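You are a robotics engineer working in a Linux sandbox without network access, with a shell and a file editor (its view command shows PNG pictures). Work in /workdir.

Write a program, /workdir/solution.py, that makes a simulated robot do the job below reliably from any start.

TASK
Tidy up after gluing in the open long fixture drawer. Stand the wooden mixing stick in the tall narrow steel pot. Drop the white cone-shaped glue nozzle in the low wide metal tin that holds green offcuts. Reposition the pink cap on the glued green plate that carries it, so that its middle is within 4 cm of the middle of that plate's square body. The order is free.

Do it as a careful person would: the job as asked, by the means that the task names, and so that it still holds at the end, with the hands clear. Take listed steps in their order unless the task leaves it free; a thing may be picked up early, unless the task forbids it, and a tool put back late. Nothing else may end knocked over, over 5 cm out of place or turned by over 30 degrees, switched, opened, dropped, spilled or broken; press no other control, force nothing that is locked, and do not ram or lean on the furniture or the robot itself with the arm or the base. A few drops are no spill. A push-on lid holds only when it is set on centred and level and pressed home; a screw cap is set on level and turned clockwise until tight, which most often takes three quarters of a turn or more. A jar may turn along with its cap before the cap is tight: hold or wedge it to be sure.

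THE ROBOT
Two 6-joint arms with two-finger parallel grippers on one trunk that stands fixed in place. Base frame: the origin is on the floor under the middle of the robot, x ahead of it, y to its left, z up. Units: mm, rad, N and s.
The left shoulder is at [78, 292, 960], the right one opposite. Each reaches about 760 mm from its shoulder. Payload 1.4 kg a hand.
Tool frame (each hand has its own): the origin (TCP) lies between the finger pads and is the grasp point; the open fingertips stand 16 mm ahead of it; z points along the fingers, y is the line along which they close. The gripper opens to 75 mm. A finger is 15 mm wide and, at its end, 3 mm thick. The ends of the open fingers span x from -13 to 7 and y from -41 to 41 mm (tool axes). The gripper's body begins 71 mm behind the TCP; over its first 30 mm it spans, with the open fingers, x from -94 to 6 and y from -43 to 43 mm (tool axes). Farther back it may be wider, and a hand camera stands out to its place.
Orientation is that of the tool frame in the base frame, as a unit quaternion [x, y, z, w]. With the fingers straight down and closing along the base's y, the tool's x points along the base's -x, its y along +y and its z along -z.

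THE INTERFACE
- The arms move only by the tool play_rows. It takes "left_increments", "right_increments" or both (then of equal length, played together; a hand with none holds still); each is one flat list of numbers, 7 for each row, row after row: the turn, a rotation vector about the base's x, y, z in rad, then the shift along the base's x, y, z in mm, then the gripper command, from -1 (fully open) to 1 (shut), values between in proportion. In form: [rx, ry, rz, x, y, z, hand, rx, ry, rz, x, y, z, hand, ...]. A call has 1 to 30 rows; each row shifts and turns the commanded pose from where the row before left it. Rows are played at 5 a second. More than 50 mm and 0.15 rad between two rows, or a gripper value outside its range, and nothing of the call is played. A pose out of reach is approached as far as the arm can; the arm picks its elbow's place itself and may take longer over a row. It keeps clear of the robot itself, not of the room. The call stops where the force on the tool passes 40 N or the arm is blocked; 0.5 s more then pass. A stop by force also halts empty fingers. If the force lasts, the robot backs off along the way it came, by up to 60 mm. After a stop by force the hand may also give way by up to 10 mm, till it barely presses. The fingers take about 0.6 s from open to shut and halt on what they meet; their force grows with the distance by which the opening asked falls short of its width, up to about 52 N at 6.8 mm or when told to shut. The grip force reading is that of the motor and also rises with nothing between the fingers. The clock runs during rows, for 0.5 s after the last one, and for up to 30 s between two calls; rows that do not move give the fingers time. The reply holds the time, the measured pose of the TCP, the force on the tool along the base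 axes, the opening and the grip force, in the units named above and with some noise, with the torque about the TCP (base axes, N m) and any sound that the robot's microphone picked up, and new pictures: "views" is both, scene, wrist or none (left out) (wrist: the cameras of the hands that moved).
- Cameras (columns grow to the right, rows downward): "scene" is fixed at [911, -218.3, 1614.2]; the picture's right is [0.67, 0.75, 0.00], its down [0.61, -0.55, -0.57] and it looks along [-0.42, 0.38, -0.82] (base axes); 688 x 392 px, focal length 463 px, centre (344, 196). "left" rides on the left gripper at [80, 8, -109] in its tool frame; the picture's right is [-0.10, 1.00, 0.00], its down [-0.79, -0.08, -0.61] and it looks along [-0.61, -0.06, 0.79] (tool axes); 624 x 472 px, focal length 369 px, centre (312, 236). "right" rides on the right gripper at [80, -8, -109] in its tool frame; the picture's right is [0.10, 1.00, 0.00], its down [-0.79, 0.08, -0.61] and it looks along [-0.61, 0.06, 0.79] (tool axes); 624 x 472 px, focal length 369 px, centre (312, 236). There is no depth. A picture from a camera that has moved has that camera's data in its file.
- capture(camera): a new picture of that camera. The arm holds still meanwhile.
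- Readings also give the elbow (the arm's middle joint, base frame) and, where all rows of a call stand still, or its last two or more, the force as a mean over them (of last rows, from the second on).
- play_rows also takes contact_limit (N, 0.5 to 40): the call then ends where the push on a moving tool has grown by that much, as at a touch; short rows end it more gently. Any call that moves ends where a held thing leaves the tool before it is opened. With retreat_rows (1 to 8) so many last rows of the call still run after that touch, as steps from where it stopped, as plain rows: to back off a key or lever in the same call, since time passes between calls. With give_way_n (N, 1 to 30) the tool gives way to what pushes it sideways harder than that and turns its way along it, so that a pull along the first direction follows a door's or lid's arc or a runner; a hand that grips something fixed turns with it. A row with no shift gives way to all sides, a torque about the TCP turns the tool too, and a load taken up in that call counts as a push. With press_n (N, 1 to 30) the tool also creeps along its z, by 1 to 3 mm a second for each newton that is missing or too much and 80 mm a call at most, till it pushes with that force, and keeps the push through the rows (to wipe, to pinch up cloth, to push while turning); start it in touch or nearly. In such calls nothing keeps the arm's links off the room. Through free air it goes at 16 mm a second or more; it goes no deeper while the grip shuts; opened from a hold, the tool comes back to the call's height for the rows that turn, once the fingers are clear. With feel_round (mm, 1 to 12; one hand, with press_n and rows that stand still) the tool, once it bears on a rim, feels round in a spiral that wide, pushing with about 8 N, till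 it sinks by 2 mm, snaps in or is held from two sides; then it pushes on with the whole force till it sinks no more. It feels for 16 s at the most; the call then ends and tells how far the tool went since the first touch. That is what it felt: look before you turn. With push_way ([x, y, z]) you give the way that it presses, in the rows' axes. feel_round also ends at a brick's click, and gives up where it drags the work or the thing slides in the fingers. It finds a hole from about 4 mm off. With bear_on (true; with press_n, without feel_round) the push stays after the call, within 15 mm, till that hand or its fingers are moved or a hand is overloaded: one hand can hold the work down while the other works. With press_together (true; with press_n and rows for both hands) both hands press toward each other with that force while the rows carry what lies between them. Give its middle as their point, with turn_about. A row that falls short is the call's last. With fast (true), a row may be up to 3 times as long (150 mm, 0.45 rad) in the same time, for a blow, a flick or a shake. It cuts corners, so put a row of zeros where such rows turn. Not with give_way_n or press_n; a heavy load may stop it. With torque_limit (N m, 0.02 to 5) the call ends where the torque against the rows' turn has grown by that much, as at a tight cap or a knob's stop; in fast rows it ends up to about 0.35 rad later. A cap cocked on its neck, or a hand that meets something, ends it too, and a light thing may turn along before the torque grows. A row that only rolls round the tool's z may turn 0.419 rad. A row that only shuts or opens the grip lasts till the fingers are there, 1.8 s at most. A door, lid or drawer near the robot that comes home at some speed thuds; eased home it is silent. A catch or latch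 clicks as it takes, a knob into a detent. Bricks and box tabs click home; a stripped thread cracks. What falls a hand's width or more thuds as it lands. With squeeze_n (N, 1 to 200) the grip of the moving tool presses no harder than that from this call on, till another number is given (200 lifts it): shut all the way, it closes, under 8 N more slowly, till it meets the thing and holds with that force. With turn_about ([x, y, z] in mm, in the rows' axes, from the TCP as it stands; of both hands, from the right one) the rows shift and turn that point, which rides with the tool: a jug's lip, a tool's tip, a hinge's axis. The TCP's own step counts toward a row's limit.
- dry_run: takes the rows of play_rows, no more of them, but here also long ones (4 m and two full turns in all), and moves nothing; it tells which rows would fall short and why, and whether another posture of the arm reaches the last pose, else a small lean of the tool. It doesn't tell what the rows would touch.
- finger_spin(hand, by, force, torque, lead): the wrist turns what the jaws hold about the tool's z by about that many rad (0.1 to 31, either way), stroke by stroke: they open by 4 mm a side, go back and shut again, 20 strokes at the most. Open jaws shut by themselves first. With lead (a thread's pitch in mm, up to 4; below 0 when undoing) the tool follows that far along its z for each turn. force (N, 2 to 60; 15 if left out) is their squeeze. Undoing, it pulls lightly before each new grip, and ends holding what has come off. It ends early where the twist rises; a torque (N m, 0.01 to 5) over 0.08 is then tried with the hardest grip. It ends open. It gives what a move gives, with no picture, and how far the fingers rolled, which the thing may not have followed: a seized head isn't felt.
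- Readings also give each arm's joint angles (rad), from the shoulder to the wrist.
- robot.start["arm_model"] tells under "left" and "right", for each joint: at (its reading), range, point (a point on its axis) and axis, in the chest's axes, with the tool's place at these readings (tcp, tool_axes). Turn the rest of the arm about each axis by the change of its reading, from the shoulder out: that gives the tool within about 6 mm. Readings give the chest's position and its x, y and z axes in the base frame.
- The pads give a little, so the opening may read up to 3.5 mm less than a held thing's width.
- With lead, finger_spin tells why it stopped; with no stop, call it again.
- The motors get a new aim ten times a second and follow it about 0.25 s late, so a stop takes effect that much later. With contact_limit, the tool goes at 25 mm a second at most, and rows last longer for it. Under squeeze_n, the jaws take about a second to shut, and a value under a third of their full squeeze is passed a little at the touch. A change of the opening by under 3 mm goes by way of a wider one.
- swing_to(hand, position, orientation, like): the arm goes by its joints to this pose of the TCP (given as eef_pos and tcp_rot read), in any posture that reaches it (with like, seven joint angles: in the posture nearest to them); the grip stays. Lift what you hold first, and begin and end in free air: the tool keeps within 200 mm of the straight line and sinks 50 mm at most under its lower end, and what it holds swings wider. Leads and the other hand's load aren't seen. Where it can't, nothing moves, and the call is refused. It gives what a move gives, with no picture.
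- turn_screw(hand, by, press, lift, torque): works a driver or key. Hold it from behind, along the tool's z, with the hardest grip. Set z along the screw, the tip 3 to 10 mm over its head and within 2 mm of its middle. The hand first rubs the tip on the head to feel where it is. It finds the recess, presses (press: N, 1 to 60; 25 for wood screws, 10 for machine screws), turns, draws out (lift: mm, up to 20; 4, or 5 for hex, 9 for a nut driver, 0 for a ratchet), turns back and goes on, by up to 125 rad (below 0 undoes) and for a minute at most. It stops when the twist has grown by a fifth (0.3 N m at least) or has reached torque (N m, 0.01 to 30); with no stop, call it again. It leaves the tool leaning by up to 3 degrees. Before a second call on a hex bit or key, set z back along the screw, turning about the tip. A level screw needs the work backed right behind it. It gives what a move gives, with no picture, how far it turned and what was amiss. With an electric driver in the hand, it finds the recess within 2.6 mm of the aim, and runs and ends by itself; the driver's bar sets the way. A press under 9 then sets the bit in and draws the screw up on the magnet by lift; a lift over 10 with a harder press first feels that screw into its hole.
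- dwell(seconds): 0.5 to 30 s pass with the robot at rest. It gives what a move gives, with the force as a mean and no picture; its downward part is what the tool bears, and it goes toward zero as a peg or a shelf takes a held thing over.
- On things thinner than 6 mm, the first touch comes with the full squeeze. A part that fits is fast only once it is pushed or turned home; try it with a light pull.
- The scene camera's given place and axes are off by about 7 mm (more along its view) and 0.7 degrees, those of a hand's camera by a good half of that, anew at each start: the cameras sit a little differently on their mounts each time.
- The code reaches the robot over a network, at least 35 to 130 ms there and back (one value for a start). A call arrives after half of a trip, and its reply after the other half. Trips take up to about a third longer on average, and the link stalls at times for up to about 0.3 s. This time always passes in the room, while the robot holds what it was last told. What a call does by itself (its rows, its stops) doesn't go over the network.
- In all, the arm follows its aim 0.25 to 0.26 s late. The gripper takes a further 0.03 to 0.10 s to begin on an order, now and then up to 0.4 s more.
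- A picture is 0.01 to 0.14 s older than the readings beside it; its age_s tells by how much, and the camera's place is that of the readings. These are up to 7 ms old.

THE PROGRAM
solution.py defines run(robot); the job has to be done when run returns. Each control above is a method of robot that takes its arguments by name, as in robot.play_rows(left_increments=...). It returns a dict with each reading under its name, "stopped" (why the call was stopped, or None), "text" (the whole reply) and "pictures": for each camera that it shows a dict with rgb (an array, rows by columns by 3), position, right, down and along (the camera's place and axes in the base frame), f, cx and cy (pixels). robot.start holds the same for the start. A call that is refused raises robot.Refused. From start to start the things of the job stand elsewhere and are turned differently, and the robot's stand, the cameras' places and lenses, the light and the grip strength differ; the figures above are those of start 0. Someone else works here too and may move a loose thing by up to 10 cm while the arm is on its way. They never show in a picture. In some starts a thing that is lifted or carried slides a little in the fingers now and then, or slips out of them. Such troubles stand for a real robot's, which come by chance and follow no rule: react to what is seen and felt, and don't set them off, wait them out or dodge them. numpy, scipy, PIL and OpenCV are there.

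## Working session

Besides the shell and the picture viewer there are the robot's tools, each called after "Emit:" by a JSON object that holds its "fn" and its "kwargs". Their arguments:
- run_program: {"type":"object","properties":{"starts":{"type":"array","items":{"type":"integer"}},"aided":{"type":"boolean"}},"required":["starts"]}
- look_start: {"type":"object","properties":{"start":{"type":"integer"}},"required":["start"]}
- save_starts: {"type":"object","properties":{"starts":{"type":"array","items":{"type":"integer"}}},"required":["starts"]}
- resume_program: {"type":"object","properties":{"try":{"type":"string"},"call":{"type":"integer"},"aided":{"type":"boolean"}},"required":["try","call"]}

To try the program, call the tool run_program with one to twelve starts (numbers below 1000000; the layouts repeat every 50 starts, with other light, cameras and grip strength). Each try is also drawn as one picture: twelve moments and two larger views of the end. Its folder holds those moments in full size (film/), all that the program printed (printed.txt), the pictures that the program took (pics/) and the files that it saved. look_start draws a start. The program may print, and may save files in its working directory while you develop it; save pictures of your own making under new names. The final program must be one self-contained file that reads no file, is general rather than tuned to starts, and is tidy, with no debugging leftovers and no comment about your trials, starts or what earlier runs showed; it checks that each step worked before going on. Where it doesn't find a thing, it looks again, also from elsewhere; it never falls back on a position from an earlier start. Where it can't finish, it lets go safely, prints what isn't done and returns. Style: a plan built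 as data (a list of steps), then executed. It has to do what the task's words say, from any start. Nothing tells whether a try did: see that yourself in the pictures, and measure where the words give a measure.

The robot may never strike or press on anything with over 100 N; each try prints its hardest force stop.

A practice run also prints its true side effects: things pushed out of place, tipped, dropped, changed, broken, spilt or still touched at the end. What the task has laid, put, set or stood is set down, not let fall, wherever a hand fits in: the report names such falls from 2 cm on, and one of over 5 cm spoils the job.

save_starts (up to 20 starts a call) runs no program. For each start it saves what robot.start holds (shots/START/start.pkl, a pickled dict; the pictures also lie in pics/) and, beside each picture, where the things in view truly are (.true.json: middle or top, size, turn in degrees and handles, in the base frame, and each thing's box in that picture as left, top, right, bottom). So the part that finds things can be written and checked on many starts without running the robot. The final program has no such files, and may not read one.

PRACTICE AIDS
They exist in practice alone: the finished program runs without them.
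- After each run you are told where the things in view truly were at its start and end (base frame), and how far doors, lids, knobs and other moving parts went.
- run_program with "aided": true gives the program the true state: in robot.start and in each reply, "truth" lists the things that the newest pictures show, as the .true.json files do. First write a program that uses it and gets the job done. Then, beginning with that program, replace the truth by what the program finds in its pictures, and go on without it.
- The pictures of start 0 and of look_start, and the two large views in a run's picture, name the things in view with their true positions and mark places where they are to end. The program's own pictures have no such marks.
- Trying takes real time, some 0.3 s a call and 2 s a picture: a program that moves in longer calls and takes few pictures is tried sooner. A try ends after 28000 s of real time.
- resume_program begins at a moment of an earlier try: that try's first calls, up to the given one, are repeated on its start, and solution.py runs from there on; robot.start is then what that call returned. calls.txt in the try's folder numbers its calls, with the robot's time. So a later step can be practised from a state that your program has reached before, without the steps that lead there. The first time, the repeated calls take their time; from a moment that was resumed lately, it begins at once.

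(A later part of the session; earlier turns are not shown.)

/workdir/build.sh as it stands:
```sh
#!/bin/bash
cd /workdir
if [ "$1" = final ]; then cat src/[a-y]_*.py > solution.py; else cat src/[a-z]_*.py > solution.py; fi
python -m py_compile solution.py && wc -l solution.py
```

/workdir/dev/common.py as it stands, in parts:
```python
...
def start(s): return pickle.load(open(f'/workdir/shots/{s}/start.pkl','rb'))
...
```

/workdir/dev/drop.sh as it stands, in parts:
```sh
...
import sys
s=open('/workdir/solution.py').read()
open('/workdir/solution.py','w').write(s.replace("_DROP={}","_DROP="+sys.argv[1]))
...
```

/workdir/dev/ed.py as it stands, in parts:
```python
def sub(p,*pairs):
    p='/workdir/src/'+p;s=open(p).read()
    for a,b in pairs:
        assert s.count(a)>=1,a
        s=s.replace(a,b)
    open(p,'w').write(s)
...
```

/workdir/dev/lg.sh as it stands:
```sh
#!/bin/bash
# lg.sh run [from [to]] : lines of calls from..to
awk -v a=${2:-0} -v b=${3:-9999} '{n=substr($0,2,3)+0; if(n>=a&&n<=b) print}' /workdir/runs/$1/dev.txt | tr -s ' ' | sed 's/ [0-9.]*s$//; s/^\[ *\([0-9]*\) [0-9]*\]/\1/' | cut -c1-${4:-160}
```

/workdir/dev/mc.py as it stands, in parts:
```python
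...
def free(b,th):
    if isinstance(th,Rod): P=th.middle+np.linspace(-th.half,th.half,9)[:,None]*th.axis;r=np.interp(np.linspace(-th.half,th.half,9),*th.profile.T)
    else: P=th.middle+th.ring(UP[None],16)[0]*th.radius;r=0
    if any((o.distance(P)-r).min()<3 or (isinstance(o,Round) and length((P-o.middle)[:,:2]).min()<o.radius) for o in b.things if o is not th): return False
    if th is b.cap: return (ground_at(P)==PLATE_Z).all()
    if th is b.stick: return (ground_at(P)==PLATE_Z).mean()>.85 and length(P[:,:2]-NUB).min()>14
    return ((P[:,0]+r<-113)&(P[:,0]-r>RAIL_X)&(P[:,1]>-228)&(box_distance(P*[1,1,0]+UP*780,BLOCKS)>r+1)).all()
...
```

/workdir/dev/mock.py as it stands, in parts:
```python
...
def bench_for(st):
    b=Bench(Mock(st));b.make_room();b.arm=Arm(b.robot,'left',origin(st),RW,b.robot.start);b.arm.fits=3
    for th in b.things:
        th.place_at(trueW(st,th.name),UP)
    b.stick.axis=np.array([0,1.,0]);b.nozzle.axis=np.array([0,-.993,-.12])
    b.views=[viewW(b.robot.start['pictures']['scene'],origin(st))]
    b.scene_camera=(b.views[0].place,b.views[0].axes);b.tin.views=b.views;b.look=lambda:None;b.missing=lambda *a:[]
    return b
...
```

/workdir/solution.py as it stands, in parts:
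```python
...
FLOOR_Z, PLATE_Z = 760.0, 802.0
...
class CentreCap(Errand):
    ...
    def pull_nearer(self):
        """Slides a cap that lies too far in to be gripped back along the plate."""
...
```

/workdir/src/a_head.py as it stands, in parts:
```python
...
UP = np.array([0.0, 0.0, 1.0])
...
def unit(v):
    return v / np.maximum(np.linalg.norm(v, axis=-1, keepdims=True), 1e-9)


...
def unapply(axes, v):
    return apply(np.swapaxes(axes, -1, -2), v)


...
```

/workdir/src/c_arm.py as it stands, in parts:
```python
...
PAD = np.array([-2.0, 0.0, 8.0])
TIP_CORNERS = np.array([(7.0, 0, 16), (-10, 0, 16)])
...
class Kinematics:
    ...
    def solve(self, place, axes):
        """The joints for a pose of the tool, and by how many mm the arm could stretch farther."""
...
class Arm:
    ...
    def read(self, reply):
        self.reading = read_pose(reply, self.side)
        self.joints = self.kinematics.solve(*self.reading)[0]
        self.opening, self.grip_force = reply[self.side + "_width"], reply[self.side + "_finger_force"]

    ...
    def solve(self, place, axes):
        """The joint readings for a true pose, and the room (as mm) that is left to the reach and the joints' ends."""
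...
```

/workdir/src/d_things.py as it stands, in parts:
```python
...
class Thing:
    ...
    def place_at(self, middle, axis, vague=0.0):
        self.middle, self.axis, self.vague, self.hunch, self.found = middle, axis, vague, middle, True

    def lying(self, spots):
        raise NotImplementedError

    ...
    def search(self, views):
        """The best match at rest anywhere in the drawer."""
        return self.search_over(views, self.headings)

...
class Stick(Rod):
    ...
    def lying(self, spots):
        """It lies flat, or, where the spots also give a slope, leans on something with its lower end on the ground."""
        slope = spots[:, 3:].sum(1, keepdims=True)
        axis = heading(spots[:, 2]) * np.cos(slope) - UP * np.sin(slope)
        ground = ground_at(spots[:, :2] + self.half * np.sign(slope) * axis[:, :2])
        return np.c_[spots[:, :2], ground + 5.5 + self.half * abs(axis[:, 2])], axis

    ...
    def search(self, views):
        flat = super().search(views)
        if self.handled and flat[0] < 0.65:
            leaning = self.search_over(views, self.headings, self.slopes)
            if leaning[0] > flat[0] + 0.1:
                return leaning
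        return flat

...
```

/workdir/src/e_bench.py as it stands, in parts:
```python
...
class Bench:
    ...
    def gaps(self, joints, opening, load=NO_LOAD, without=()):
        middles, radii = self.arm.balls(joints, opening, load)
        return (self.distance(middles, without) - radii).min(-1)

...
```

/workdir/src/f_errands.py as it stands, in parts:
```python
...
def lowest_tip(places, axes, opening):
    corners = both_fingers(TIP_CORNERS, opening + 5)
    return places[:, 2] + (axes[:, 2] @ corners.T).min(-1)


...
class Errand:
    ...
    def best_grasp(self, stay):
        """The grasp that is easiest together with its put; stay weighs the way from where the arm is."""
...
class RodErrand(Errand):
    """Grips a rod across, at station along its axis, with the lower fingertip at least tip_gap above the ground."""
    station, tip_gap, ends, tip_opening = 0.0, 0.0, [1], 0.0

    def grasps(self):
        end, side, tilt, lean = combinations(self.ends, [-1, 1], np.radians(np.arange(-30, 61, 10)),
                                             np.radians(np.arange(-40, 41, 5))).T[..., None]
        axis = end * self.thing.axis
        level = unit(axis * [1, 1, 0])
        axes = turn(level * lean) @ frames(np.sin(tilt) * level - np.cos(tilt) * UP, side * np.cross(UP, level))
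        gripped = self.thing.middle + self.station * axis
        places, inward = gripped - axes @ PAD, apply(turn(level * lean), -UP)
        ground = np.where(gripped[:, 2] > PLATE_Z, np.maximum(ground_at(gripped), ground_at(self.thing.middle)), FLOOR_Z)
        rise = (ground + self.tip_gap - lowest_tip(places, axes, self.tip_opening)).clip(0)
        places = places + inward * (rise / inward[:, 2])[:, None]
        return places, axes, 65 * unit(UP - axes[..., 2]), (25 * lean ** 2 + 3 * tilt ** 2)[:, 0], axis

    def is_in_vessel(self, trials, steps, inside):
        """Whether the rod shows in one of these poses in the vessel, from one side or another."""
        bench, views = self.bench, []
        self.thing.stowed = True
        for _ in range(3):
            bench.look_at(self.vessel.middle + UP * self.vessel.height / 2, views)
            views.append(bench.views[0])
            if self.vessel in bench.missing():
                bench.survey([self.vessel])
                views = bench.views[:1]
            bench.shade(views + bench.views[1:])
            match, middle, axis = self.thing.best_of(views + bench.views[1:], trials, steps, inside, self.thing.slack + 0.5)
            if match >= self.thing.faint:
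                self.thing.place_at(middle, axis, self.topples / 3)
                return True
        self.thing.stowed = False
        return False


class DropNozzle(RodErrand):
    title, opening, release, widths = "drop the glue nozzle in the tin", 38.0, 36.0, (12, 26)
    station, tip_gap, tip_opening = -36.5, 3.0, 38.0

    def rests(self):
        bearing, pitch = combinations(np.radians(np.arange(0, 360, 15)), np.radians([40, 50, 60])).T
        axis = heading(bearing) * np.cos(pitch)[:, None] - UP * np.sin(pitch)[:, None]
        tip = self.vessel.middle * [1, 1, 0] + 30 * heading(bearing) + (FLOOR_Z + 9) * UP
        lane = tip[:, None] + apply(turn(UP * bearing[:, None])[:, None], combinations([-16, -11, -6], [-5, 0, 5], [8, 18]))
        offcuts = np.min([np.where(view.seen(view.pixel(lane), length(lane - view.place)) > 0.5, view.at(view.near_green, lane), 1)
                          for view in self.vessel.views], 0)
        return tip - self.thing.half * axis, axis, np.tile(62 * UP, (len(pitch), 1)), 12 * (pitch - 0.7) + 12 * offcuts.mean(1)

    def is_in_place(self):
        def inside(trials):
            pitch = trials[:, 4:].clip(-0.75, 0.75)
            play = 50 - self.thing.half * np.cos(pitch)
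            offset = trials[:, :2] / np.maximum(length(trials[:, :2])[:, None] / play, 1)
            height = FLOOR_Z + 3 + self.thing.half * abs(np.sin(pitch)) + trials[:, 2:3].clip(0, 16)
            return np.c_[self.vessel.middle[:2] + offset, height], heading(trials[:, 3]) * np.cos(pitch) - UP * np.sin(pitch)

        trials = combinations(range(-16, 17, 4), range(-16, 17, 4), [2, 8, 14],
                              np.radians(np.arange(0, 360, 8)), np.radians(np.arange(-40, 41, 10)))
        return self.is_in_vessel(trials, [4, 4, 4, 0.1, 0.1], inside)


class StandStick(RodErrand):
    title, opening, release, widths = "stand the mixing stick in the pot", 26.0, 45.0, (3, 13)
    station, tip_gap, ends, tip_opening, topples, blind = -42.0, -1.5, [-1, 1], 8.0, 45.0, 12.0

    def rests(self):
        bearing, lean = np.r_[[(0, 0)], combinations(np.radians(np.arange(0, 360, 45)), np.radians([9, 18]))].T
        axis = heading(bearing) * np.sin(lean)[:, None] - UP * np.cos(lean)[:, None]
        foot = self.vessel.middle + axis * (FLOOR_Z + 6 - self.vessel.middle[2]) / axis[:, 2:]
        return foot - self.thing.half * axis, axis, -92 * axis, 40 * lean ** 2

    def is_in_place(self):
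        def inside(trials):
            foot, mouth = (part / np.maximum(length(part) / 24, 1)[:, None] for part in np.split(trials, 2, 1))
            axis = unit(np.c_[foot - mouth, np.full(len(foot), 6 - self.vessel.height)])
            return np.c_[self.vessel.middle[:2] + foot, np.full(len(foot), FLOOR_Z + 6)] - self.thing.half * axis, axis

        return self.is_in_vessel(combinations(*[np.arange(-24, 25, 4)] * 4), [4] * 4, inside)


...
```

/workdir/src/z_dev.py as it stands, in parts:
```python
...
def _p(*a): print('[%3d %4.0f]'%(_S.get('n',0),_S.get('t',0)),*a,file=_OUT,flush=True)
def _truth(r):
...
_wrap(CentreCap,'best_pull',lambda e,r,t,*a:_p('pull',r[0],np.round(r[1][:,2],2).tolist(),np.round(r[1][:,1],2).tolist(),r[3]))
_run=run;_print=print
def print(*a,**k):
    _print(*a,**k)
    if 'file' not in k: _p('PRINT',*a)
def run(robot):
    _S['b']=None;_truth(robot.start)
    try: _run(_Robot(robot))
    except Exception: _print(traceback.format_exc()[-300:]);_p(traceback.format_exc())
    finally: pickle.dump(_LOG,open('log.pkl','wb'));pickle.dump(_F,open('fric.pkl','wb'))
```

```bash
cd /workdir && cat src/c_arm.py
```

```text
# ---------------------------------------------------------------- the arm

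OPEN = 75.0
PAD = np.array([-2.0, 0.0, 8.0])
TIP_CORNERS = np.array([(7.0, 0, 16), (-10, 0, 16)])
NO_LOAD = np.zeros((0, 4))
TIP_BALLS = np.array([(3.0, 2, 12, 4), (-7, 2, 12, 4)])
FINGER_BALLS = np.array([(x, side, z, r) for z, side, r, xs in [(0, 3.5, 3.5, (3, -6, -16)), (-15, 5.5, 5.5, (1, -12, -26)),
                                                              (-30, 8, 8, (-1, -20, -38)), (-50, 12, 12, (-5, -30, -55, -78))]
                         for x in xs], float)
PALM_BALLS = np.array([(x, y, -86, 17) for x in (-10, -44, -78) for y in (-28, 0, 28)]
                      + [(-44, 0, z, 32) for z in (-115, -145, -175)]
                      + [(x, 5, -121, 8) for x in (0, 20, 40, 60)] + [(87, 8, -118, 19)], float)
LINK_RADII = np.array([50.0, 40, 40, 45, 38, 42])
FINGER_OUTLINE = np.array([[(-9, -0.4, 11), (-35, 0.8, -21)], [(5, 4.3, 12), (6, 6.8, -4)], [(6, 8.7, -12), (6, 17.7, -34)]])
FRICTION = np.radians([0.18, 0.8, 0.26, 0.27, 0.34, 0.28])   # how far each moving joint trails its aim
MOST_OFFSET = np.array([14, 14, 14, 0.04, 0.04, 0.04])

# What the readings are off by: the joints, the arm's foot, the camera on its mount, and the rest at this posture.
JOINTS, FOOT, MOUNT, REST = slice(0, 6), slice(6, 9), slice(9, 15), slice(15, 21)
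LASTING = np.arange(21) < REST.start
USUAL_ERRORS = np.r_[np.radians([1, 0.7, 0.7, 3, 2, 1.5]), 14, 14, 4, [0.007] * 3, 2.5, 2.5, 5, [0.004] * 3, [1.5] * 3]


def both_fingers(points, opening):
    """Points of one finger, given from its inner face, on both fingers."""
    one = np.array(points, float)
    one[:, 1] += opening / 2
    other = one.copy()
    other[:, 1] *= -1
    return np.r_[one, other]


def read_pose(reply, side):
    return np.array(reply[side + "_eef_pos"], float), Rotation.from_quat(reply[side + "_tcp_rot"]).as_matrix()


class Kinematics:
    """The chain of one arm in the base frame: a swivel, three pitch joints, a wrist yaw and a roll."""

    def __init__(self, start, side):
        model = start["arm_model"][side]
        points, axes, at = np.array(model["point"]) + start["chest position"], np.array(model["axis"]), model["at"]
        self.range = np.array(model["range"])[[0, 1, 3, 4, 5, 6]]
        self.foot = np.r_[points[0, :2], points[1, 2]]
        self.shoulder = length(points[1] - self.foot)
        forearm = points[4] - points[3]
        self.upper, self.fore = length(points[3] - points[1]), length(forearm)
        self.bend = at[1] + at[3] - np.arctan2(length(forearm[:2]), forearm[2])
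        self.wrist = abs((points[5] - points[4]) @ np.cross(axes[4], axes[5]))
        centre = points[5] + axes[5] * ((points[4] - points[5]) @ axes[5])
        self.tool = np.array(model["tool_axes"]) @ (np.array(model["tcp"]) + start["chest position"] - centre)

    def chain(self, joints):
        """The tool's place and axes, and the middles of the balls that cover the links."""
        q = np.moveaxis(np.asarray(joints, float), -1, 0)[..., None]
        out = heading(-q[0, ..., 0])

        def way(pitch):
            return np.sin(pitch) * out + np.cos(pitch) * UP

        elbow = self.foot + self.shoulder * out + self.upper * way(q[1])
        wrist = elbow + self.fore * way(q[1] + q[2] - self.bend)
        down, ahead = way(q[1] + q[2] + q[3]), way(q[1] + q[2] + q[3] - np.pi / 2)
        centre = wrist + self.wrist * down
        z = np.sin(q[4]) * down - np.cos(q[4]) * np.cross(UP, out)
        x = -np.cos(q[5]) * ahead + np.sin(q[5]) * np.cross(z, ahead)
        axes = np.stack([x, np.cross(z, x), z], -1)
        links = np.stack([elbow, (2 * elbow + wrist) / 3, (elbow + 2 * wrist) / 3, wrist, centre, centre + 62 * ahead], -2)
        return centre + axes @ self.tool, axes, links

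    def solve(self, place, axes):
        """The joints for a pose of the tool, and by how many mm the arm could stretch farther."""
        centre = place - axes @ self.tool - self.foot
        bearing = np.arctan2(centre[..., 1], centre[..., 0])
        out, z = heading(bearing), axes[..., 2]
        tilt = np.arctan2(dot(z, out), -z[..., 2])
        yaw = np.pi / 2 + np.arcsin(np.clip(dot(z, np.cross(UP, out)), -1, 1))
        far = length(centre[..., :2]) - self.shoulder - self.wrist * np.sin(tilt)
        high = centre[..., 2] + self.wrist * np.cos(tilt)
        span = np.hypot(far, high)
        fold = np.arccos(np.clip((span ** 2 - self.upper ** 2 - self.fore ** 2) / (2 * self.upper * self.fore), -1, 1))
        lift = np.arctan2(far, high) - np.arctan2(self.fore * np.sin(fold), self.upper + self.fore * np.cos(fold))
        ahead = out * np.cos(tilt)[..., None] + UP * np.sin(tilt)[..., None]
        roll = np.arctan2(-dot(axes[..., 1], ahead), -dot(axes[..., 0], ahead))
        joints = vec(-bearing, lift, fold + self.bend, np.pi - tilt - lift - fold - self.bend, yaw, roll)
        return joints, self.upper + self.fore - span


class Arm:
    """One arm in the drawer's frame. It learns from its camera where it truly is, and moves against its friction."""

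    def __init__(self, robot, side, origin, axes, reply):
        self.robot, self.side, self.origin, self.axes = robot, side, origin, axes
        self.kinematics = Kinematics(robot.start, side)
        self.errors, self.spread = np.zeros(21), np.diag(USUAL_ERRORS ** 2)
        self.grip, self.fits, self.sightings = OPEN, 0, []
        self.read(reply)
        self.take_up_from_here()
        place, axes = read_pose(robot.start, side)
        lens = View(robot.start["pictures"][side])
        self.lens_place, self.lens_axes = (lens.place - place) @ axes, axes.T @ lens.axes

    def read(self, reply):
        self.reading = read_pose(reply, self.side)
        self.joints = self.kinematics.solve(*self.reading)[0]
        self.opening, self.grip_force = reply[self.side + "_width"], reply[self.side + "_finger_force"]

    def take_up_from_here(self):
        self.aim, self.wanted = self.reading, self.joints
        self.senses, self.offset = np.zeros(6), np.array([0, 0, 2.0, 0, 0, 0])

    # Where it is.

    def pose(self, joints=None, errors=None):
        """The true place and axes of the tool at these joint readings."""
        errors = self.errors if errors is None else errors
        place, axes, _ = self.kinematics.chain((self.joints if joints is None else joints) + errors[..., JOINTS])
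        rest = errors[..., REST]
        return (place - self.origin) @ self.axes + errors[..., FOOT] + rest[..., 3:], turn(rest[..., :3]) @ self.axes.T @ axes

    def solve(self, place, axes):
        """The joint readings for a true pose, and the room (as mm) that is left to the reach and the joints' ends."""
        rest = self.errors[REST]
        joints, spare = self.kinematics.solve((place - self.errors[FOOT] - rest[3:]) @ self.axes.T + self.origin,
                                              self.axes @ turn(-rest[:3]) @ axes)
        joints = joints - self.errors[JOINTS]
        low, high = self.kinematics.range.T
        return joints, np.minimum(spare - 6, 150 * np.minimum(joints - low, high - joints).min(-1) - 3)

    def balls(self, joints, opening, load=NO_LOAD):
        """Balls that cover the load (given in the tool's frame), the fingers but for their tips, the hand and the links."""
        place, axes = self.pose(joints)
        local = np.r_[load, both_fingers(FINGER_BALLS, opening), PALM_BALLS]
        hand = place[..., None, :] + local[:, :3] @ np.swapaxes(axes, -1, -2)
        links = self.kinematics.chain(joints + self.errors[JOINTS])[2]
        middles = np.concatenate([hand, (links - self.origin) @ self.axes + self.errors[FOOT]], -2)
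        return middles, np.r_[local[:, 3], LINK_RADII]

    def camera(self, joints, errors):
        place, axes = self.pose(joints, errors)
        mount = errors[..., MOUNT]
        return (place + apply(axes, self.lens_place + mount[..., 3:] @ self.lens_axes.T),
                axes @ self.lens_axes @ turn(mount[..., :3]))

    def learn(self, view, field, edges, parts, strict):
        """Corrects the named parts of the errors by where these edges lie in the picture; returns the fit's support."""
        steps = np.zeros(21)
        steps[parts] = 1e-4
        places, axes = self.camera(view.joints, self.errors + np.diag(steps))
        slope = np.c_[turn_between(view.axes, axes) @ view.axes, (places - view.place) @ view.axes].T / 1e-4
        spread = slope @ self.spread @ slope.T + np.diag([1e-3] * 3 + [0.3] * 3) ** 2
        fit = fit_camera(view, field, edges, spread, strict)
        if not fit:
            return 0
        gain = self.spread @ slope.T @ np.linalg.inv(spread)
        self.errors = self.errors + gain @ fit[0]
        self.spread = self.spread - gain @ (spread - fit[1]) @ gain.T
        view.place, view.axes = self.camera(view.joints, self.errors)
        return fit[2]

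    def learn_from_plates(self, view):
        self.errors, self.spread = self.errors * LASTING, self.spread * np.outer(LASTING, LASTING) + np.diag(USUAL_ERRORS * ~LASTING) ** 2
        view.place, view.axes = self.camera(view.joints, self.errors)
        view.support = self.learn(view, view.green, plate_edges(view), slice(None), True)
        return view.support

    def reconsider(self):
        """Works the errors out afresh, beginning with the newest view, and keeps that if the views fit it clearly better."""
        errors, spread, views = self.errors, self.spread, self.sightings
        places, axes, supports = zip(*((view.place, view.axes, view.support) for view in views))
        self.errors, self.spread = np.zeros(21), np.diag(USUAL_ERRORS ** 2)
        self.errors[MOUNT] = errors[MOUNT]
        if (self.learn_from_plates(views[-1]) > 1.1 * supports[-1] + 8
                and sum(map(self.learn_from_plates, views)) > 1.15 * sum(supports) + 15):
            self.fits = sum(view.support > 0 for view in views)
            return
        self.errors, self.spread = errors, spread
        for view, *state in zip(views, places, axes, supports):
            view.place, view.axes, view.support = state

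    def see(self, picture, empty):
        """The view of the hand's camera, after learning from the fingers' and the plates' outlines in it."""
        view = View(picture, *self.camera(self.joints, self.errors))
        view.joints = self.joints
        view.clear[int(0.74 * len(view.clear)):] = 0
        if empty and self.opening > OPEN - 3:
            place, axes = self.pose()
            points = np.linspace(FINGER_OUTLINE[:, 0], FINGER_OUTLINE[:, 1], 8, axis=1).reshape(-1, 3)
            along = both_fingers(np.repeat(unit(np.diff(FINGER_OUTLINE, axis=1)[:, 0]), 8, 0), 0)
            out = both_fingers(np.repeat([(0, -1, 0), (0, 1, 0), (0, 1, 0)], 8, 0), 0)
            edges = place + both_fingers(points, self.opening) @ axes.T, along @ axes.T, out @ axes.T
            self.learn(view, -1.5 * view.light, edges, MOUNT, False)
        place, axes = self.pose()
        border = int(np.clip(5 * np.sqrt(self.spread[MOUNT, MOUNT][3, 3]), 4, 14))
        for piece in ([(6, 0, 16), (5, 4, 16), (6, 9, -12), (6, 0, -50), (-9, 0, 14), (-60, 0, -50)],
                      [(6, 9, -12), (6, 28, -55), (6, 0, -55)]):
            for finger in np.split(both_fingers(piece, self.opening), 2):
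                view.hide(place + finger @ axes.T, border)
        hide_overhead(view)
        self.fits += self.learn_from_plates(view) > 0
        self.sightings = sorted(self.sightings, key=lambda earlier: earlier.support)[-4:] + [view]
        self.reconsider()
        return view

    # How it moves.

    def play(self, aims, **options):
        """Plays a row for each of these poses in the base frame, or more where the step is too long for one."""
        rows = []
        for place, axes in aims:
            twist, shift = turn_between(self.aim[1], axes), place - self.aim[0]
            parts = int(max(length(twist) / 0.14, length(shift) / 45)) + 1
            rows += [[*twist / parts, *shift / parts, 1 - 2 * self.grip / OPEN]] * parts
            self.aim = place, axes
        for first in range(0, len(rows), 30):
            reply = self.robot.play_rows(**{self.side + "_increments": np.ravel(rows[first:first + 30]).tolist()}, **options)
            self.read(reply)
            if reply["stopped"] or "out of reach" in reply["text"]:
                self.take_up_from_here()
                raise Trouble(reply["stopped"] or "a pose is out of reach")
        return reply

    def follow(self, corners, pace):
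        """Goes straight by the joints through these readings, by at most pace mm a row, and learns from where it ends."""
        aims = []
        for corner in corners:
            places, axes, _ = self.kinematics.chain(np.linspace(self.wanted, corner, 9))
            far = max(length(np.diff(places, axis=0)).max(), 270 * length(turn_between(axes[:-1], axes[1:])).max())
            self.senses = np.where(abs(corner - self.wanted) > 0.001, np.sign(corner - self.wanted), self.senses)
            aims += list(np.linspace(self.wanted, corner, int(8 * far / pace) + 2)[1:] + FRICTION * self.senses)
            self.wanted = corner
        places, axes, _ = self.kinematics.chain(aims + aims[-1:])
        self.play(zip(places + self.offset[:3], turn(self.offset[3:]) @ axes))
        place, axes, _ = self.kinematics.chain(self.wanted)
        behind = np.r_[place - self.reading[0], turn_between(self.reading[1], axes)]
        self.offset = np.clip(self.offset + 0.5 * behind, -MOST_OFFSET, MOST_OFFSET)

    @property
    def miss(self):
        return length(self.pose(self.wanted)[0] - self.pose()[0])

    def settle(self, within, tries=3):
        """Works off what friction has left between the readings and where they are wanted."""
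        for _ in range(tries):
            if self.miss > within:
                behind = self.wanted - self.joints
                self.senses = np.where(abs(behind) > 0.003, np.sign(behind), self.senses)
                self.follow([self.wanted], 20)
        if self.miss > 9:
            raise Trouble("something holds the arm up")

    def line(self, place, axes, pace):
        """Takes the tool straight to a pose nearby."""
        start, begun = self.pose(self.wanted)
        shares = np.linspace(0, 1, int(length(place - start) / pace) + 2)[1:, None]
        joints, room = self.solve(start + shares * (place - start), turn(shares * turn_between(begun, axes)) @ begun)
        if room.min() < -4:
            raise Trouble("a straight move leaves the arm's reach")
        self.follow(joints, 1.5 * pace)

    def hold_still(self, rows, **options):
        return self.play([self.aim] * rows, **options)

    def set_grip(self, opening, rows, **options):
        self.grip = opening
        self.hold_still(rows, **options)

    def open_to(self, opening):
        """Opens the fingers. From a light hold the gripper may ignore a small change, so it then squeezes first."""
        def still_holds():
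            return self.grip_force > 7 and 0 < opening - self.opening < 3.5

        self.set_grip(opening, 5)
        if still_holds():
            self.set_grip(0, 5, squeeze_n=200)
            self.set_grip(opening, 5)
        if still_holds():
            raise Trouble("the fingers do not open")
```

```bash
cd /workdir && cat dev/mc.py; head -60 dev/mock.py; ls runs | awk -F_ '{print $1}' | uniq -c | tail -12; for d in runs/02[679]_*; do echo -n "$(basename $d) "; grep -m2 " grasp " $d/dev.txt | tail -1 | tr -s ' ' | cut -c10-140; done
```

```text
from mock import *
rng=np.random.default_rng(int(sys.argv[1]))
def free(b,th):
    if isinstance(th,Rod): P=th.middle+np.linspace(-th.half,th.half,9)[:,None]*th.axis;r=np.interp(np.linspace(-th.half,th.half,9),*th.profile.T)
    else: P=th.middle+th.ring(UP[None],16)[0]*th.radius;r=0
    if any((o.distance(P)-r).min()<3 or (isinstance(o,Round) and length((P-o.middle)[:,:2]).min()<o.radius) for o in b.things if o is not th): return False
    if th is b.cap: return (ground_at(P)==PLATE_Z).all()
    if th is b.stick: return (ground_at(P)==PLATE_Z).mean()>.85 and length(P[:,:2]-NUB).min()>14
    return ((P[:,0]+r<-113)&(P[:,0]-r>RAIL_X)&(P[:,1]>-228)&(box_distance(P*[1,1,0]+UP*780,BLOCKS)>r+1)).all()
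for name in sys.argv[2:]:
    bad=[];N=70
    for k in range(N):
        st=int(rng.integers(40));b=bench_for(st);th=getattr(b,name);m0,a0=th.middle,th.axis
        for _ in range(500):
            th.place_at(m0+heading(rng.uniform(0,7))*rng.uniform(30,100),turn(UP*rng.uniform(-.35,.35))@a0)
            if free(b,th): break
        else: continue
        for e in [DropNozzle(b,b.nozzle,b.tin),CentreCap(b,b.cap),StandStick(b,b.stick,b.pot)]:
            try:
                p,R,way,hold=e.best_grasp(1);q,room=b.arm.solve(p,R);g=b.gaps(q,e.opening,without=[e.thing])
                if g<2.5: bad.append('%d:%s~%s%s'%(st,e.thing.name[-3:],int(g),th.middle[:2].astype(int)))
            except Trouble: bad.append('%d:%s%s'%(st,e.thing.name[-3:],th.middle[:2].astype(int)))
            if e.thing is b.cap: b.cap.place_at(np.array([0,5,815.]),UP)
            if e.thing is b.nozzle: b.nozzle.middle=None
    print(name,len(bad),'of',N,*bad,flush=True)
from lib import *
import time
class Mock:
    def __init__(s,st):
        s.start=start(st);s.r=dict(s.start);s.rows=0
    def play_rows(s,left_increments=None,right_increments=None,**k):
        for side,inc in(('left',left_increments),('right',right_increments)):
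            if inc is None: continue
            p,R=read_pose(s.r,side);rows=np.reshape(inc,(-1,7));assert len(rows)<=30
            for row in rows:
                assert length(row[:3])<.15 and length(row[3:6])<50,row
                R=turn(row[:3])@R;p=p+row[3:6];s.rows+=1
            s.r[side+'_eef_pos']=p;s.r['text']='';s.r['stopped']=None;s.r[side+'_tcp_rot']=Rotation.from_matrix(R).as_quat();s.r[side+'_finger_force']=0;s.r[side+'_width']=(1-row[6])/2*75 if row[6]<1 else s.w
        return dict(s.r)
    def capture(s,camera): return dict(s.r)
def bench_for(st):
    b=Bench(Mock(st));b.make_room();b.arm=Arm(b.robot,'left',origin(st),RW,b.robot.start);b.arm.fits=3
    for th in b.things:
        th.place_at(trueW(st,th.name),UP)
    b.stick.axis=np.array([0,1.,0]);b.nozzle.axis=np.array([0,-.993,-.12])
    b.views=[viewW(b.robot.start['pictures']['scene'],origin(st))]
    b.scene_camera=(b.views[0].place,b.views[0].axes);b.tin.views=b.views;b.look=lambda:None;b.missing=lambda *a:[]
    return b
if __name__=='__main__':
  for st in map(int,sys.argv[1:]):
    b=bench_for(st);b.arm.settle=lambda *a,**k:0;b.look_at(SURVEY[0]);out=[]
    for e,w in [(DropNozzle(b,b.nozzle,b.tin),20),(CentreCap(b,b.cap),71),(StandStick(b,b.stick,b.pot),8)]:
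        b.robot.w=w;e.fills_grip=lambda:bool(b.held)
        try:
            p,R,way,hold=e.best_grasp(1);q,room=b.arm.solve(p,R);gap=b.gaps(q,e.opening,without=[e.thing])
            e.pick_up();P,Q,way=e.choose_put(False);q2,room2=b.arm.solve(P,Q)
            out.append('%s %.0f/%.0f %.0f/%.0f'%(e.thing.name[-3:],gap,room,b.gaps(q2,e.release,without=[e.thing]),room2)+" y%.1f"%abs(unit(P+way-b.scene_camera[0])@Q[:,1])*(w==8));e.carry_out()
        except Trouble as x: out.append(str(x));b.held=None
    print(st,*out,sep=' | ',flush=True)
      6 013
      1 014
      8 015
     10 020
      6 021
      4 022
      4 023
      1 024
      1 025
     10 026
     10 027
      1 029
026_start29  grasp [-205.2 -0.5 782.2] z [0.06, 0.35, -0.94] y [-0.99, -0.06, -0.09] hold [35. 0. 3.7] gap 16 room 49 0.1s
026_start35  grasp [-205.1 5.4 779.1] z [0.0, 0.0, -1.0] y [1.0, 0.06, 0.0] hold [-38.2 0. 12.3] gap 16 room 35 0.1s
026_start36  grasp [-202.3 1.8 781.8] z [0.09, 0.17, -0.98] y [-1.0, 0.02, -0.09] hold [35. 0. 9.1] gap 16 room 57 0.1s
026_start37 grasp [-204. -2.6 780.4] z [-0.02, 0.34, -0.94] y [-1.0, -0.05, 0.0] hold [34.4 0. 2. ] gap 16 room 120 0.1s
026_start38  grasp [-207.3 1.9 783.4] z [0.16, 0.19, -0.97] y [-0.98, -0.08, -0.17] hold [35.3 0. 10.8] gap 16 room 51 0.1s
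026_start39  grasp [-205.8 2.5 781.8] z [0.07, 0.18, -0.98] y [-0.99, -0.07, -0.09] hold [35. 0. 9.1] gap 16 room 56 0.2s
026_start61  grasp [-204.6 0.6 780. ] z [-0.01, 0.17, -0.98] y [-1.0, -0.07, -0.0] hold [34.7 0. 7.3] gap 16 room 100 0.1s
026_start65 grasp [-205.7 1.9 781.8] z [0.07, 0.18, -0.98] y [-0.99, -0.07, -0.09] hold [35. 0. 9.1] gap 16 room 70 0.1s
026_start71 grasp [-206.2 0.6 783.9] z [0.15, 0.35, -0.93] y [-0.98, -0.04, -0.17] hold [35.6 0. 5.4] gap 15 room 54 0.1s
026_start81 grasp [-205.6 3.4 781.8] z [0.08, 0.18, -0.98] y [-0.99, -0.06, -0.09] hold [35. 0. 9.1] gap 10 room 125 0.1s
027_start151  grasp [-206.8 0.1 783.9] z [0.14, 0.35, -0.93] y [-0.98, -0.05, -0.17] hold [35.6 0. 5.4] gap 15 room 36 0.1s
027_start153 grasp [-204.3 -0.1 781.8] z [0.08, 0.18, -0.98] y [-1.0, -0.02, -0.09] hold [35. 0. 9.1] gap 16 room 41 0.1s
027_start155  grasp [-205.6 0.9 781.8] z [0.07, 0.18, -0.98] y [-0.99, -0.08, -0.09] hold [35. 0. 9.1] gap 12 room 49 0.1s
027_start168 grasp [-207.7 0.2 782.2] z [0.05, 0.5, -0.86] y [-0.99, -0.06, -0.09] hold [34.1 0. -1.9] gap 15 room 50 0.1s
027_start173  grasp [-206.2 -0.4 782.2] z [0.06, 0.35, -0.94] y [-0.99, -0.07, -0.09] hold [35. 0. 3.7] gap 16 room 56 0.1s
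027_start175 grasp [-206.6 -1.1 782.2] z [0.06, 0.35, -0.94] y [-0.99, -0.07, -0.09] hold [35. 0. 3.7] gap 13 room 54 0.1s
027_start177  grasp [-205.4 0.1 782.2] z [0.06, 0.35, -0.94] y [-0.99, -0.06, -0.09] hold [35. 0. 3.7] gap 16 room 45 0.1s
027_start182 grasp [-205.8 -0. 782.2] z [0.07, 0.34, -0.94] y [-1.0, -0.04, -0.09] hold [35. 0. 3.7] gap 7 room 54 0.1s
027_start186  grasp [-204.8 1.4 781.8] z [0.08, 0.18, -0.98] y [-1.0, -0.04, -0.09] hold [35. 0. 9.1] gap 16 room 59 0.1s
027_start187  grasp [-205.3 1.2 780.4] z [-0.02, 0.34, -0.94] y [-1.0, -0.07, 0.0] hold [34.4 0. 2. ] gap 16 room 119 0.1s
029_start151  grasp [-207. 0. 783.9] z [0.15, 0.35, -0.93] y [-0.98, -0.05, -0.17] hold [35.6 0. 5.4] gap 15 room 35 0.2s
```

```bash
cd /workdir && dev/lg.sh 029_start151 0 200 150 | grep -vE "miss|search_nearby (steel|scrap|mixing|pink)" | sed -n 14,75p
```

```text
10 look 3 sup 121 fits 4 [-196 -24 910]
10 search_over steel pot 5 0.74 err [-0.3 0.6 0.5] 0deg
10 search_over scrap tin 5 0.49 err [ 1.3 -1.4 0. ] 0deg
10 search_over glue nozzle 5 0.48 err [-0. 0.3 -0.2] 1deg
12 look 4 sup 96 fits 5 [-159 -133 908]
12 search_over steel pot 5 0.69 err [-0.9 -0.2 0.5] 0deg
12 search_over scrap tin 5 0.49 err [ 1.3 -1.4 0. ] 0deg
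15 look 5 sup 156 fits 6 [-331 209 955]
15 search_over steel pot 5 0.70 err [0.3 1. 0.5] 0deg
15 search_over scrap tin 5 0.65 err [-1.9 -0.1 0. ] 0deg
17 look 6 sup 142 fits 7 [-264 249 972]
17 search_over steel pot 5 0.70 err [0.3 1. 0.5] 0deg
17 search_over scrap tin 5 0.70 err [-1.8 -0.1 0. ] 0deg
19 look 7 sup 48 fits 8 [-167 -147 940]
19 search_over steel pot 5 0.71 err [-0. 1.2 0.5] 0deg
19 grasp [-205. -0.2 783.9] z [0.16, 0.34, -0.93] y [-0.98, -0.01, -0.17] hold [35.6 0. 5.4] gap 15 room 35
23 look 8 sup 63 fits 9 [-211 -13 845]
23 search_nearby glue nozzle 2 0.38 err [-0.9 0.7 -0.2] 3deg
23 grasp [-207. 0. 783.9] z [0.15, 0.35, -0.93] y [-0.98, -0.05, -0.17] hold [35.6 0. 5.4] gap 15 room 35
30 grip 0 -> 19.9
32 put [-239.8 248.5 833.8] z [-0.08, 0.95, -0.31] axis [0.45, -0.45, -0.77] gap 13 room 23
33 REPLY stopped in row 9 (left hand): the held thing left the tool; the commanded pose is now the measured one ['stopped in row 9 (left hand): the he
33 PRINT drop the glue nozzle in the tin: stopped in row 9 (left hand): the held thing left the tool; the commanded pose is now the measured one
37 look 9 sup 99 fits 10 [-231 176 928]
37 is_in_vessel glue nozzle 2 0.06 err [-31.5 199.7 27.1] 39deg
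42 look 10 sup 166 fits 11 [-305 195 943]
42 is_in_vessel glue nozzle 3 0.05 err [-53.4 196.3 37.5] 64deg
45 look 11 sup 82 fits 12 [-296 169 998]
45 is_in_vessel glue nozzle 4 0.05 err [-33.7 197. 26.4] 40deg
47 look 12 sup 92 fits 13 [-247 -13 912]
47 search_over scrap tin 2 0.45 err [-2.6 -1.1 0. ] 0deg
47 search_over glue nozzle 2 0.36 err [ 1.8 0.3 -0.2] 23deg
50 look 13 sup 105 fits 14 [-267 158 956]
50 search_over scrap tin 3 0.57 err [-0.8 -0.8 0. ] 0deg
50 search_over glue nozzle 3 0.33 err [ 1.6 1.1 -0.2] 23deg
52 look 14 sup 69 fits 15 [-129 -69 875]
52 search_over scrap tin 4 0.57 err [-0.8 -0.8 0. ] 0deg
54 look 15 sup 185 fits 16 [-337 153 948]
54 search_over scrap tin 5 0.55 err [-1. -0.5 0. ] 0deg
54 grasp [-186.3 68.4 787.9] z [0.39, 0.35, -0.85] y [-0.91, -0.01, -0.42] hold [37.4 0. 10.2] gap 14 room 36
56 look 16 sup 134 fits 17 [-202 58 848]
56 search_nearby glue nozzle 2 0.45 err [-0.6 -0.2 -0.2] 24deg
56 grasp [-188.9 67. 787.9] z [0.39, 0.35, -0.85] y [-0.91, -0.03, -0.42] hold [37.4 0. 10.2] gap 14 room 38
63 TRUE moved glue nozzle [-179.6 35.8 767. ] -> [-141.4 27.3 767. ] [-0.5 -0.9 -0.1]
63 grip 0 -> 0.0
63 PRINT drop the glue nozzle in the tin: the glue nozzle is not in the hand
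68 look 17 sup 81 fits 18 [-245 178 966]
68 is_in_vessel glue nozzle 2 0.04 err [-82.3 214.4 13. ] 53deg
71 look 18 sup 126 fits 19 [-252 206 938]
71 is_in_vessel glue nozzle 3 0.06 err [-80.4 205.2 33. ] 48deg
73 look 19 sup 168 fits 20 [-352 192 949]
73 is_in_vessel glue nozzle 4 0.05 err [-77.1 206.2 29.7] 50deg
75 look 20 sup 82 fits 21 [-177 21 842]
75 search_over scrap tin 2 0.47 err [-2.4 -1.2 0. ] 0deg
75 search_over glue nozzle 2 0.55 err [-1. -0.2 -0.2] 3deg
78 look 21 sup 105 fits 22 [-271 198 946]
78 search_over scrap tin 3 0.66 err [-1. -0.1 0. ] 0deg
78 search_over glue nozzle 3 0.57 err [-0.7 -0.4 -0.2] 2deg
80 look 22 sup 49 fits 23 [-146 -123 885]
80 search_over scrap tin 4 0.66 err [-1. -0.1 0. ] 0deg
83 look 23 sup 167 fits 24 [-294 122 952]
83 search_over scrap tin 5 0.62 err [-0.8 -0.2 0. ] 0deg
```

```bash
cd /workdir && for d in runs/0{15,20,22,23,26,27,29}_*; do echo -n "$(basename $d | sed s/start//): "; grep "is_in_vessel glue" $d/dev.txt | python3 -c "
import sys,re
print(' '.join('%s%s'%(m[1],'' if abs(complex(*map(float,m[2].split()[:2])))<30 else '!') for l in sys.stdin for m in [re.search(r'nozzle \d+ ([\d.]+) err \[([^\]]*)\]',l)] if m),end=' | ')"; grep "is_in_vessel mix" $d/dev.txt | python3 -c "
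import sys,re
print(' '.join('%s%s'%(m[1],'' if abs(complex(*map(float,m[2].split()[:2])))<40 else '!') for l in sys.stdin for m in [re.search(r'stick \d+ ([\d.]+) err \[([^\]]*)\]',l)] if m))"; done | paste - - | cut -c1-200
```

```text
015_1: 0.30 | 0.72	015_10: 0.28 | 0.67
015_12: 0.34 | 0.71	015_13: 0.25 | 0.66
015_15:  | 	015_24: 0.26 | 0.46
015_4: 0.31 | 0.72	015_7: 0.03! 0.02! 0.04! 0.30 | 0.59
020_16: 0.33 | 0.67	020_17: 0.30 | 0.70
020_19: 0.28 | 0.59	020_20: 0.41 | 0.50
020_22: 0.34 | 0.68	020_23: 0.30 | 0.51
020_25: 0.29 | 0.61	020_26: 0.31 | 0.68
020_27: 0.32 | 0.75	020_28: 0.22 | 0.43
022_29: 0.04! 0.03! 0.03! 0.19 | 0.12! 0.14! 0.08! 0.59	022_30: 0.05! 0.04! 0.03! 0.18 | 0.06! 0.13! 0.08! 0.85
022_31: 0.16 | 0.00! 0.01! 0.04! 0.09! 0.03! 0.00! 0.01! 0.05! 0.08! 0.02! 0.02! 0.01! 0.01!	022_33: 0.22 | 0.09! 0.15! 0.12! 0.71
023_29: 0.05! 0.04! 0.03! 0.22 | 0.10! 0.10! 0.09! 0.49	023_31: 0.46 | 0.04! 0.06! 0.05! 0.04! 0.12! 0.07! 0.07! 0.05! 0.05! 0.02! 0.07! 0.06! 0.06! 0.09! 0.06! 0.10! 0.06! 0.06! 0.10! 0.08! 0.07! 0.0
023_32: 0.29 | 0.04! 0.05! 0.06! 0.08! 0.09! 0.09! 0.09! 0.09! 0.05! 0.08! 0.08! 0.06! 0.08! 0.09! 0.05! 0.01! 0.08! 0.06! 0.02! 0.09! 0.05! 0.03! 0.09! 0.08!	023_34: 0.05! 0.05! 0.03! 0.32 | 0.01! 0.
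026_29: 0.28 | 0.65	026_35: 0.18 | 0.48
026_36: 0.25 | 0.63	026_37: 0.17 | 0.76
026_38: 0.18 | 0.59	026_39: 0.26 | 0.54
026_61: 0.31 | 0.59	026_65: 0.35 | 0.60
026_71: 0.36 | 0.75	026_81: 0.34 | 0.67
027_151: 0.28 | 0.69	027_153: 0.33 | 0.60
027_155: 0.30 | 0.51	027_168: 0.29 | 0.74
027_173: 0.35 | 0.46	027_175: 0.27 | 0.70
027_177: 0.20 | 0.64	027_182: 0.31 | 0.39
027_186: 0.17 | 0.62	027_187: 0.29 | 0.59
029_151: 0.06! 0.05! 0.05! 0.04! 0.06! 0.05! 0.08! | 0.38	
```

```bash
cd /workdir && cat dev/ed.py | head -20; python - <<'P'
import sys;sys.path.insert(0,'dev')
from ed import sub
sub('src/f_errands.py',
('''    """Grips a rod across, at station along its axis, with the lower fingertip at least tip_gap above the ground."""
    station, tip_gap, ends, tip_opening = 0.0, 0.0, [1], 0.0
''','''    """Grips a rod across, at station along its axis. The lower fingertip, opened to tip_opening, keeps tip_gap above
    the ground, unless it has to brush the ground to reach least_depth past the rod's axis."""
    station, ends, tip_gap, tip_opening, least_depth = 0.0, [1], 0.0, 0.0, 0.0
    in_vessel = 0.0   # the match that shows the rod in its vessel
'''),
('''        rise = (ground + self.tip_gap - lowest_tip(places, axes, self.tip_opening)).clip(0)
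        places = places + inward * (rise / inward[:, 2])[:, None]
        return places, axes, 65 * unit(UP - axes[..., 2]), (25 * lean ** 2 + 3 * tilt ** 2)[:, 0], axis
''','''        rise = (ground + self.tip_gap - lowest_tip(places, axes, self.tip_opening)).clip(0) / -inward[:, 2]
        brush = (rise + self.least_depth - (unapply(axes, inward) @ (TIP_CORNERS - PAD).T).max(-1)).clip(0)
        costs = (25 * lean ** 2 + 3 * tilt ** 2)[:, 0] + 0.15 * brush ** 2
        return places - inward * (rise - brush)[:, None], axes, 65 * unit(UP - axes[..., 2]), costs, axis
'''),
('if match >= self.thing.faint:\n                self.thing.place_at(middle, axis, self.topples / 3)','if match >= self.in_vessel:\n                self.thing.place_at(middle, axis, self.topples / 3)'),
('    station, tip_gap, tip_opening = -36.5, 3.0, 38.0\n','    station, tip_gap, tip_opening, least_depth, in_vessel = -36.5, 3.0, 38.0, 5.0, 0.12\n'),
('    station, tip_gap, ends, tip_opening, topples, blind = -42.0, -1.5, [-1, 1], 8.0, 45.0, 12.0\n','    station, ends, tip_gap, tip_opening, least_depth, in_vessel = -42.0, [-1, 1], -1.5, 8.0, 3.5, 0.25\n    topples, blind = 45.0, 12.0\n'),
)
P
./build.sh
cat > dev/mc2.py <<'P'
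from mock import *
rng=np.random.default_rng(1)
exec(open('/workdir/dev/mc.py').read().split('rng=')[1].split('\n',1)[1].split('for name in')[0])
out=[];N=int(sys.argv[1])
for k in range(N):
    st=int(rng.integers(40));b=bench_for(st);th=b.nozzle
    for _ in range(500):
        m,a=th.lying(np.array([[rng.uniform(-250,-120),rng.uniform(-100,220),rng.uniform(0,6.3)]]));th.place_at(m[0],a[0])
        if free(b,th): break
    e=DropNozzle(b,b.nozzle,b.tin)
    try:
        p,R,way,hold=e.best_grasp(1);q,room=b.arm.solve(p,R);g=b.gaps(q,e.opening,without=[e.thing])
        out.append(round(np.degrees(np.arcsin(abs(R[2,1])))))
    except Trouble: out.append(99);print(st,th.middle.round(),th.axis.round(1),end=';')
print();print(dict(zip(*np.unique(out,return_counts=True))))
P
cd dev; export OMP_NUM_THREADS=1 OPENBLAS_NUM_THREADS=1; timeout 500 python mc2.py 120
```

```text
def sub(p,*pairs):
    p='/workdir/src/'+p;s=open(p).read()
    for a,b in pairs:
        assert s.count(a)>=1,a
        s=s.replace(a,b)
    open(p,'w').write(s)
def between(p,a,b):
    s=open('/workdir/src/'+p).read();i=s.index(a);return s[i:s.index(b,i)]
1577 solution.py
8 [-160.  -43.  767.] [-0.8  0.6 -0.1];27 [-157.  209.  767.] [ 0.1 -1.  -0.1];5 [-182.  174.  767.] [-0.9  0.4 -0.1];17 [-129.   43.  767.] [-0.1 -1.  -0.1];5 [-191.  196.  767.] [ 0.9  0.4 -0.1];25 [-209.  215.  767.] [-1.  -0.1 -0.1];
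{np.int64(0): np.int64(18), np.int64(5): np.int64(19), np.int64(10): np.int64(36), np.int64(15): np.int64(13), np.int64(20): np.int64(10), np.int64(25): np.int64(5), np.int64(30): np.int64(7), np.int64(35): np.int64(6), np.int64(99): np.int64(6)}Traceback (most recent call last):
  File "<stdin>", line 3, in <module>
  File "/workdir/dev/ed.py", line 2, in sub
    p='/workdir/src/'+p;s=open(p).read()
                          ~~~~^^^
FileNotFoundError: [Errno 2] No such file or directory: '/workdir/src/src/f_errands.py'
```

```bash
cd /workdir && python - <<'P'
import sys;sys.path.insert(0,'dev')
from ed import sub
sub('f_errands.py',
('''    """Grips a rod across, at station along its axis, with the lower fingertip at least tip_gap above the ground."""
    station, tip_gap, ends, tip_opening = 0.0, 0.0, [1], 0.0
''','''    """Grips a rod across, at station along its axis. The lower fingertip, opened to tip_opening, keeps tip_gap above
    the ground, unless it has to brush the ground to reach least_depth past the rod's axis."""
    station, ends, tip_gap, tip_opening, least_depth = 0.0, [1], 0.0, 0.0, 0.0
    in_vessel = 0.0   # the match that shows the rod in its vessel
'''),
('''        rise = (ground + self.tip_gap - lowest_tip(places, axes, self.tip_opening)).clip(0)
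        places = places + inward * (rise / inward[:, 2])[:, None]
        return places, axes, 65 * unit(UP - axes[..., 2]), (25 * lean ** 2 + 3 * tilt ** 2)[:, 0], axis
''','''        rise = (ground + self.tip_gap - lowest_tip(places, axes, self.tip_opening)).clip(0) / -inward[:, 2]
        brush = (rise + self.least_depth - (unapply(axes, inward) @ (TIP_CORNERS - PAD).T).max(-1)).clip(0)
        costs = (25 * lean ** 2 + 3 * tilt ** 2)[:, 0] + 0.15 * brush ** 2
        return places - inward * (rise - brush)[:, None], axes, 65 * unit(UP - axes[..., 2]), costs, axis
'''),
('if match >= self.thing.faint:\n                self.thing.place_at(middle, axis, self.topples / 3)','if match >= self.in_vessel:\n                self.thing.place_at(middle, axis, self.topples / 3)'),
('    station, tip_gap, tip_opening = -36.5, 3.0, 38.0\n','    station, tip_gap, tip_opening, least_depth, in_vessel = -36.5, 3.0, 38.0, 5.0, 0.12\n'),
('    station, tip_gap, ends, tip_opening, topples, blind = -42.0, -1.5, [-1, 1], 8.0, 45.0, 12.0\n','    station, ends, tip_gap, tip_opening, least_depth, in_vessel = -42.0, [-1, 1], -1.5, 8.0, 3.5, 0.25\n    topples, blind = 45.0, 12.0\n'),
)
P
./build.sh; cd dev; export OMP_NUM_THREADS=1 OPENBLAS_NUM_THREADS=1; timeout 500 python mc2.py 120 | sed 's/np.int64//g'
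```

```text
1581 solution.py
8 [-160.  -43.  767.] [-0.8  0.6 -0.1];27 [-157.  209.  767.] [ 0.1 -1.  -0.1];5 [-182.  174.  767.] [-0.9  0.4 -0.1];17 [-129.   43.  767.] [-0.1 -1.  -0.1];5 [-191.  196.  767.] [ 0.9  0.4 -0.1];4 [-138.   19.  767.] [-0.2 -1.  -0.1];25 [-209.  215.  767.] [-1.  -0.1 -0.1];
{(0): (19), (5): (24), (10): (39), (15): (13), (20): (7), (25): (5), (30): (5), (35): (1), (99): (7)}
```

```bash
cd /workdir && python - <<'P'
import sys;sys.path.insert(0,'dev')
from ed import sub
sub('z_dev.py',
('_run=run;_print=print','''_FORCE={}
def _force():
    global EASY_SPOT
    k=int(_S['seed'])
    if 'lean' in _FORCE:
        g=DropNozzle.grasps;want=_FORCE['lean'][k%len(_FORCE['lean'])]
        def grasps(e):
            p,R,w,c,a=g(e);return p,R,w,c+(0 if e.thing.handled else 8*abs(np.degrees(np.arcsin(abs(R[:,2,1])))-want)),a
        DropNozzle.grasps=grasps
    if 'short' in _FORCE:
        g2=CentreCap.grasps;want2=_FORCE['short'][k%len(_FORCE['short'])];_p('SHORT',want2)
        def grasps2(e):
            p,R,w,c,a=g2(e);return p,R,w,c+(0 if e.thing.handled else 8*abs(np.resize([0,9,17,24],len(c))-want2)+30*abs(R[:,2,2]+.6)),a
        CentreCap.grasps=grasps2
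    if 'pull' in _FORCE:
        EASY_SPOT=np.array([*_FORCE['pull'],PLATE_Z]);pu=CentreCap.pick_up
        def pick_up(e):
            if not _S.get('pulled'): _S['pulled']=1;e.pull_nearer()
            pu(e)
        CentreCap.pick_up=pick_up
_run=run;_print=print'''),
("    _S['b']=None;_truth(robot.start)\n","    _S['b']=None;_truth(robot.start);_S['seed']=robot.start['pictures']['scene']['rgb'].sum();_force()\n"))
P
cat > dev/force.sh <<'P'
#!/bin/bash
cd /workdir; ./build.sh; python - "$1" <<'Q'
import sys
s=open('/workdir/solution.py').read()
open('/workdir/solution.py','w').write(s.replace("_FORCE={}","_FORCE="+sys.argv[1]))
Q
P
chmod +x dev/force.sh; dev/force.sh "{'lean':[25,30,35],'short':[17,24],'pull':(-70,35)}"
```

```text
1601 solution.py
```

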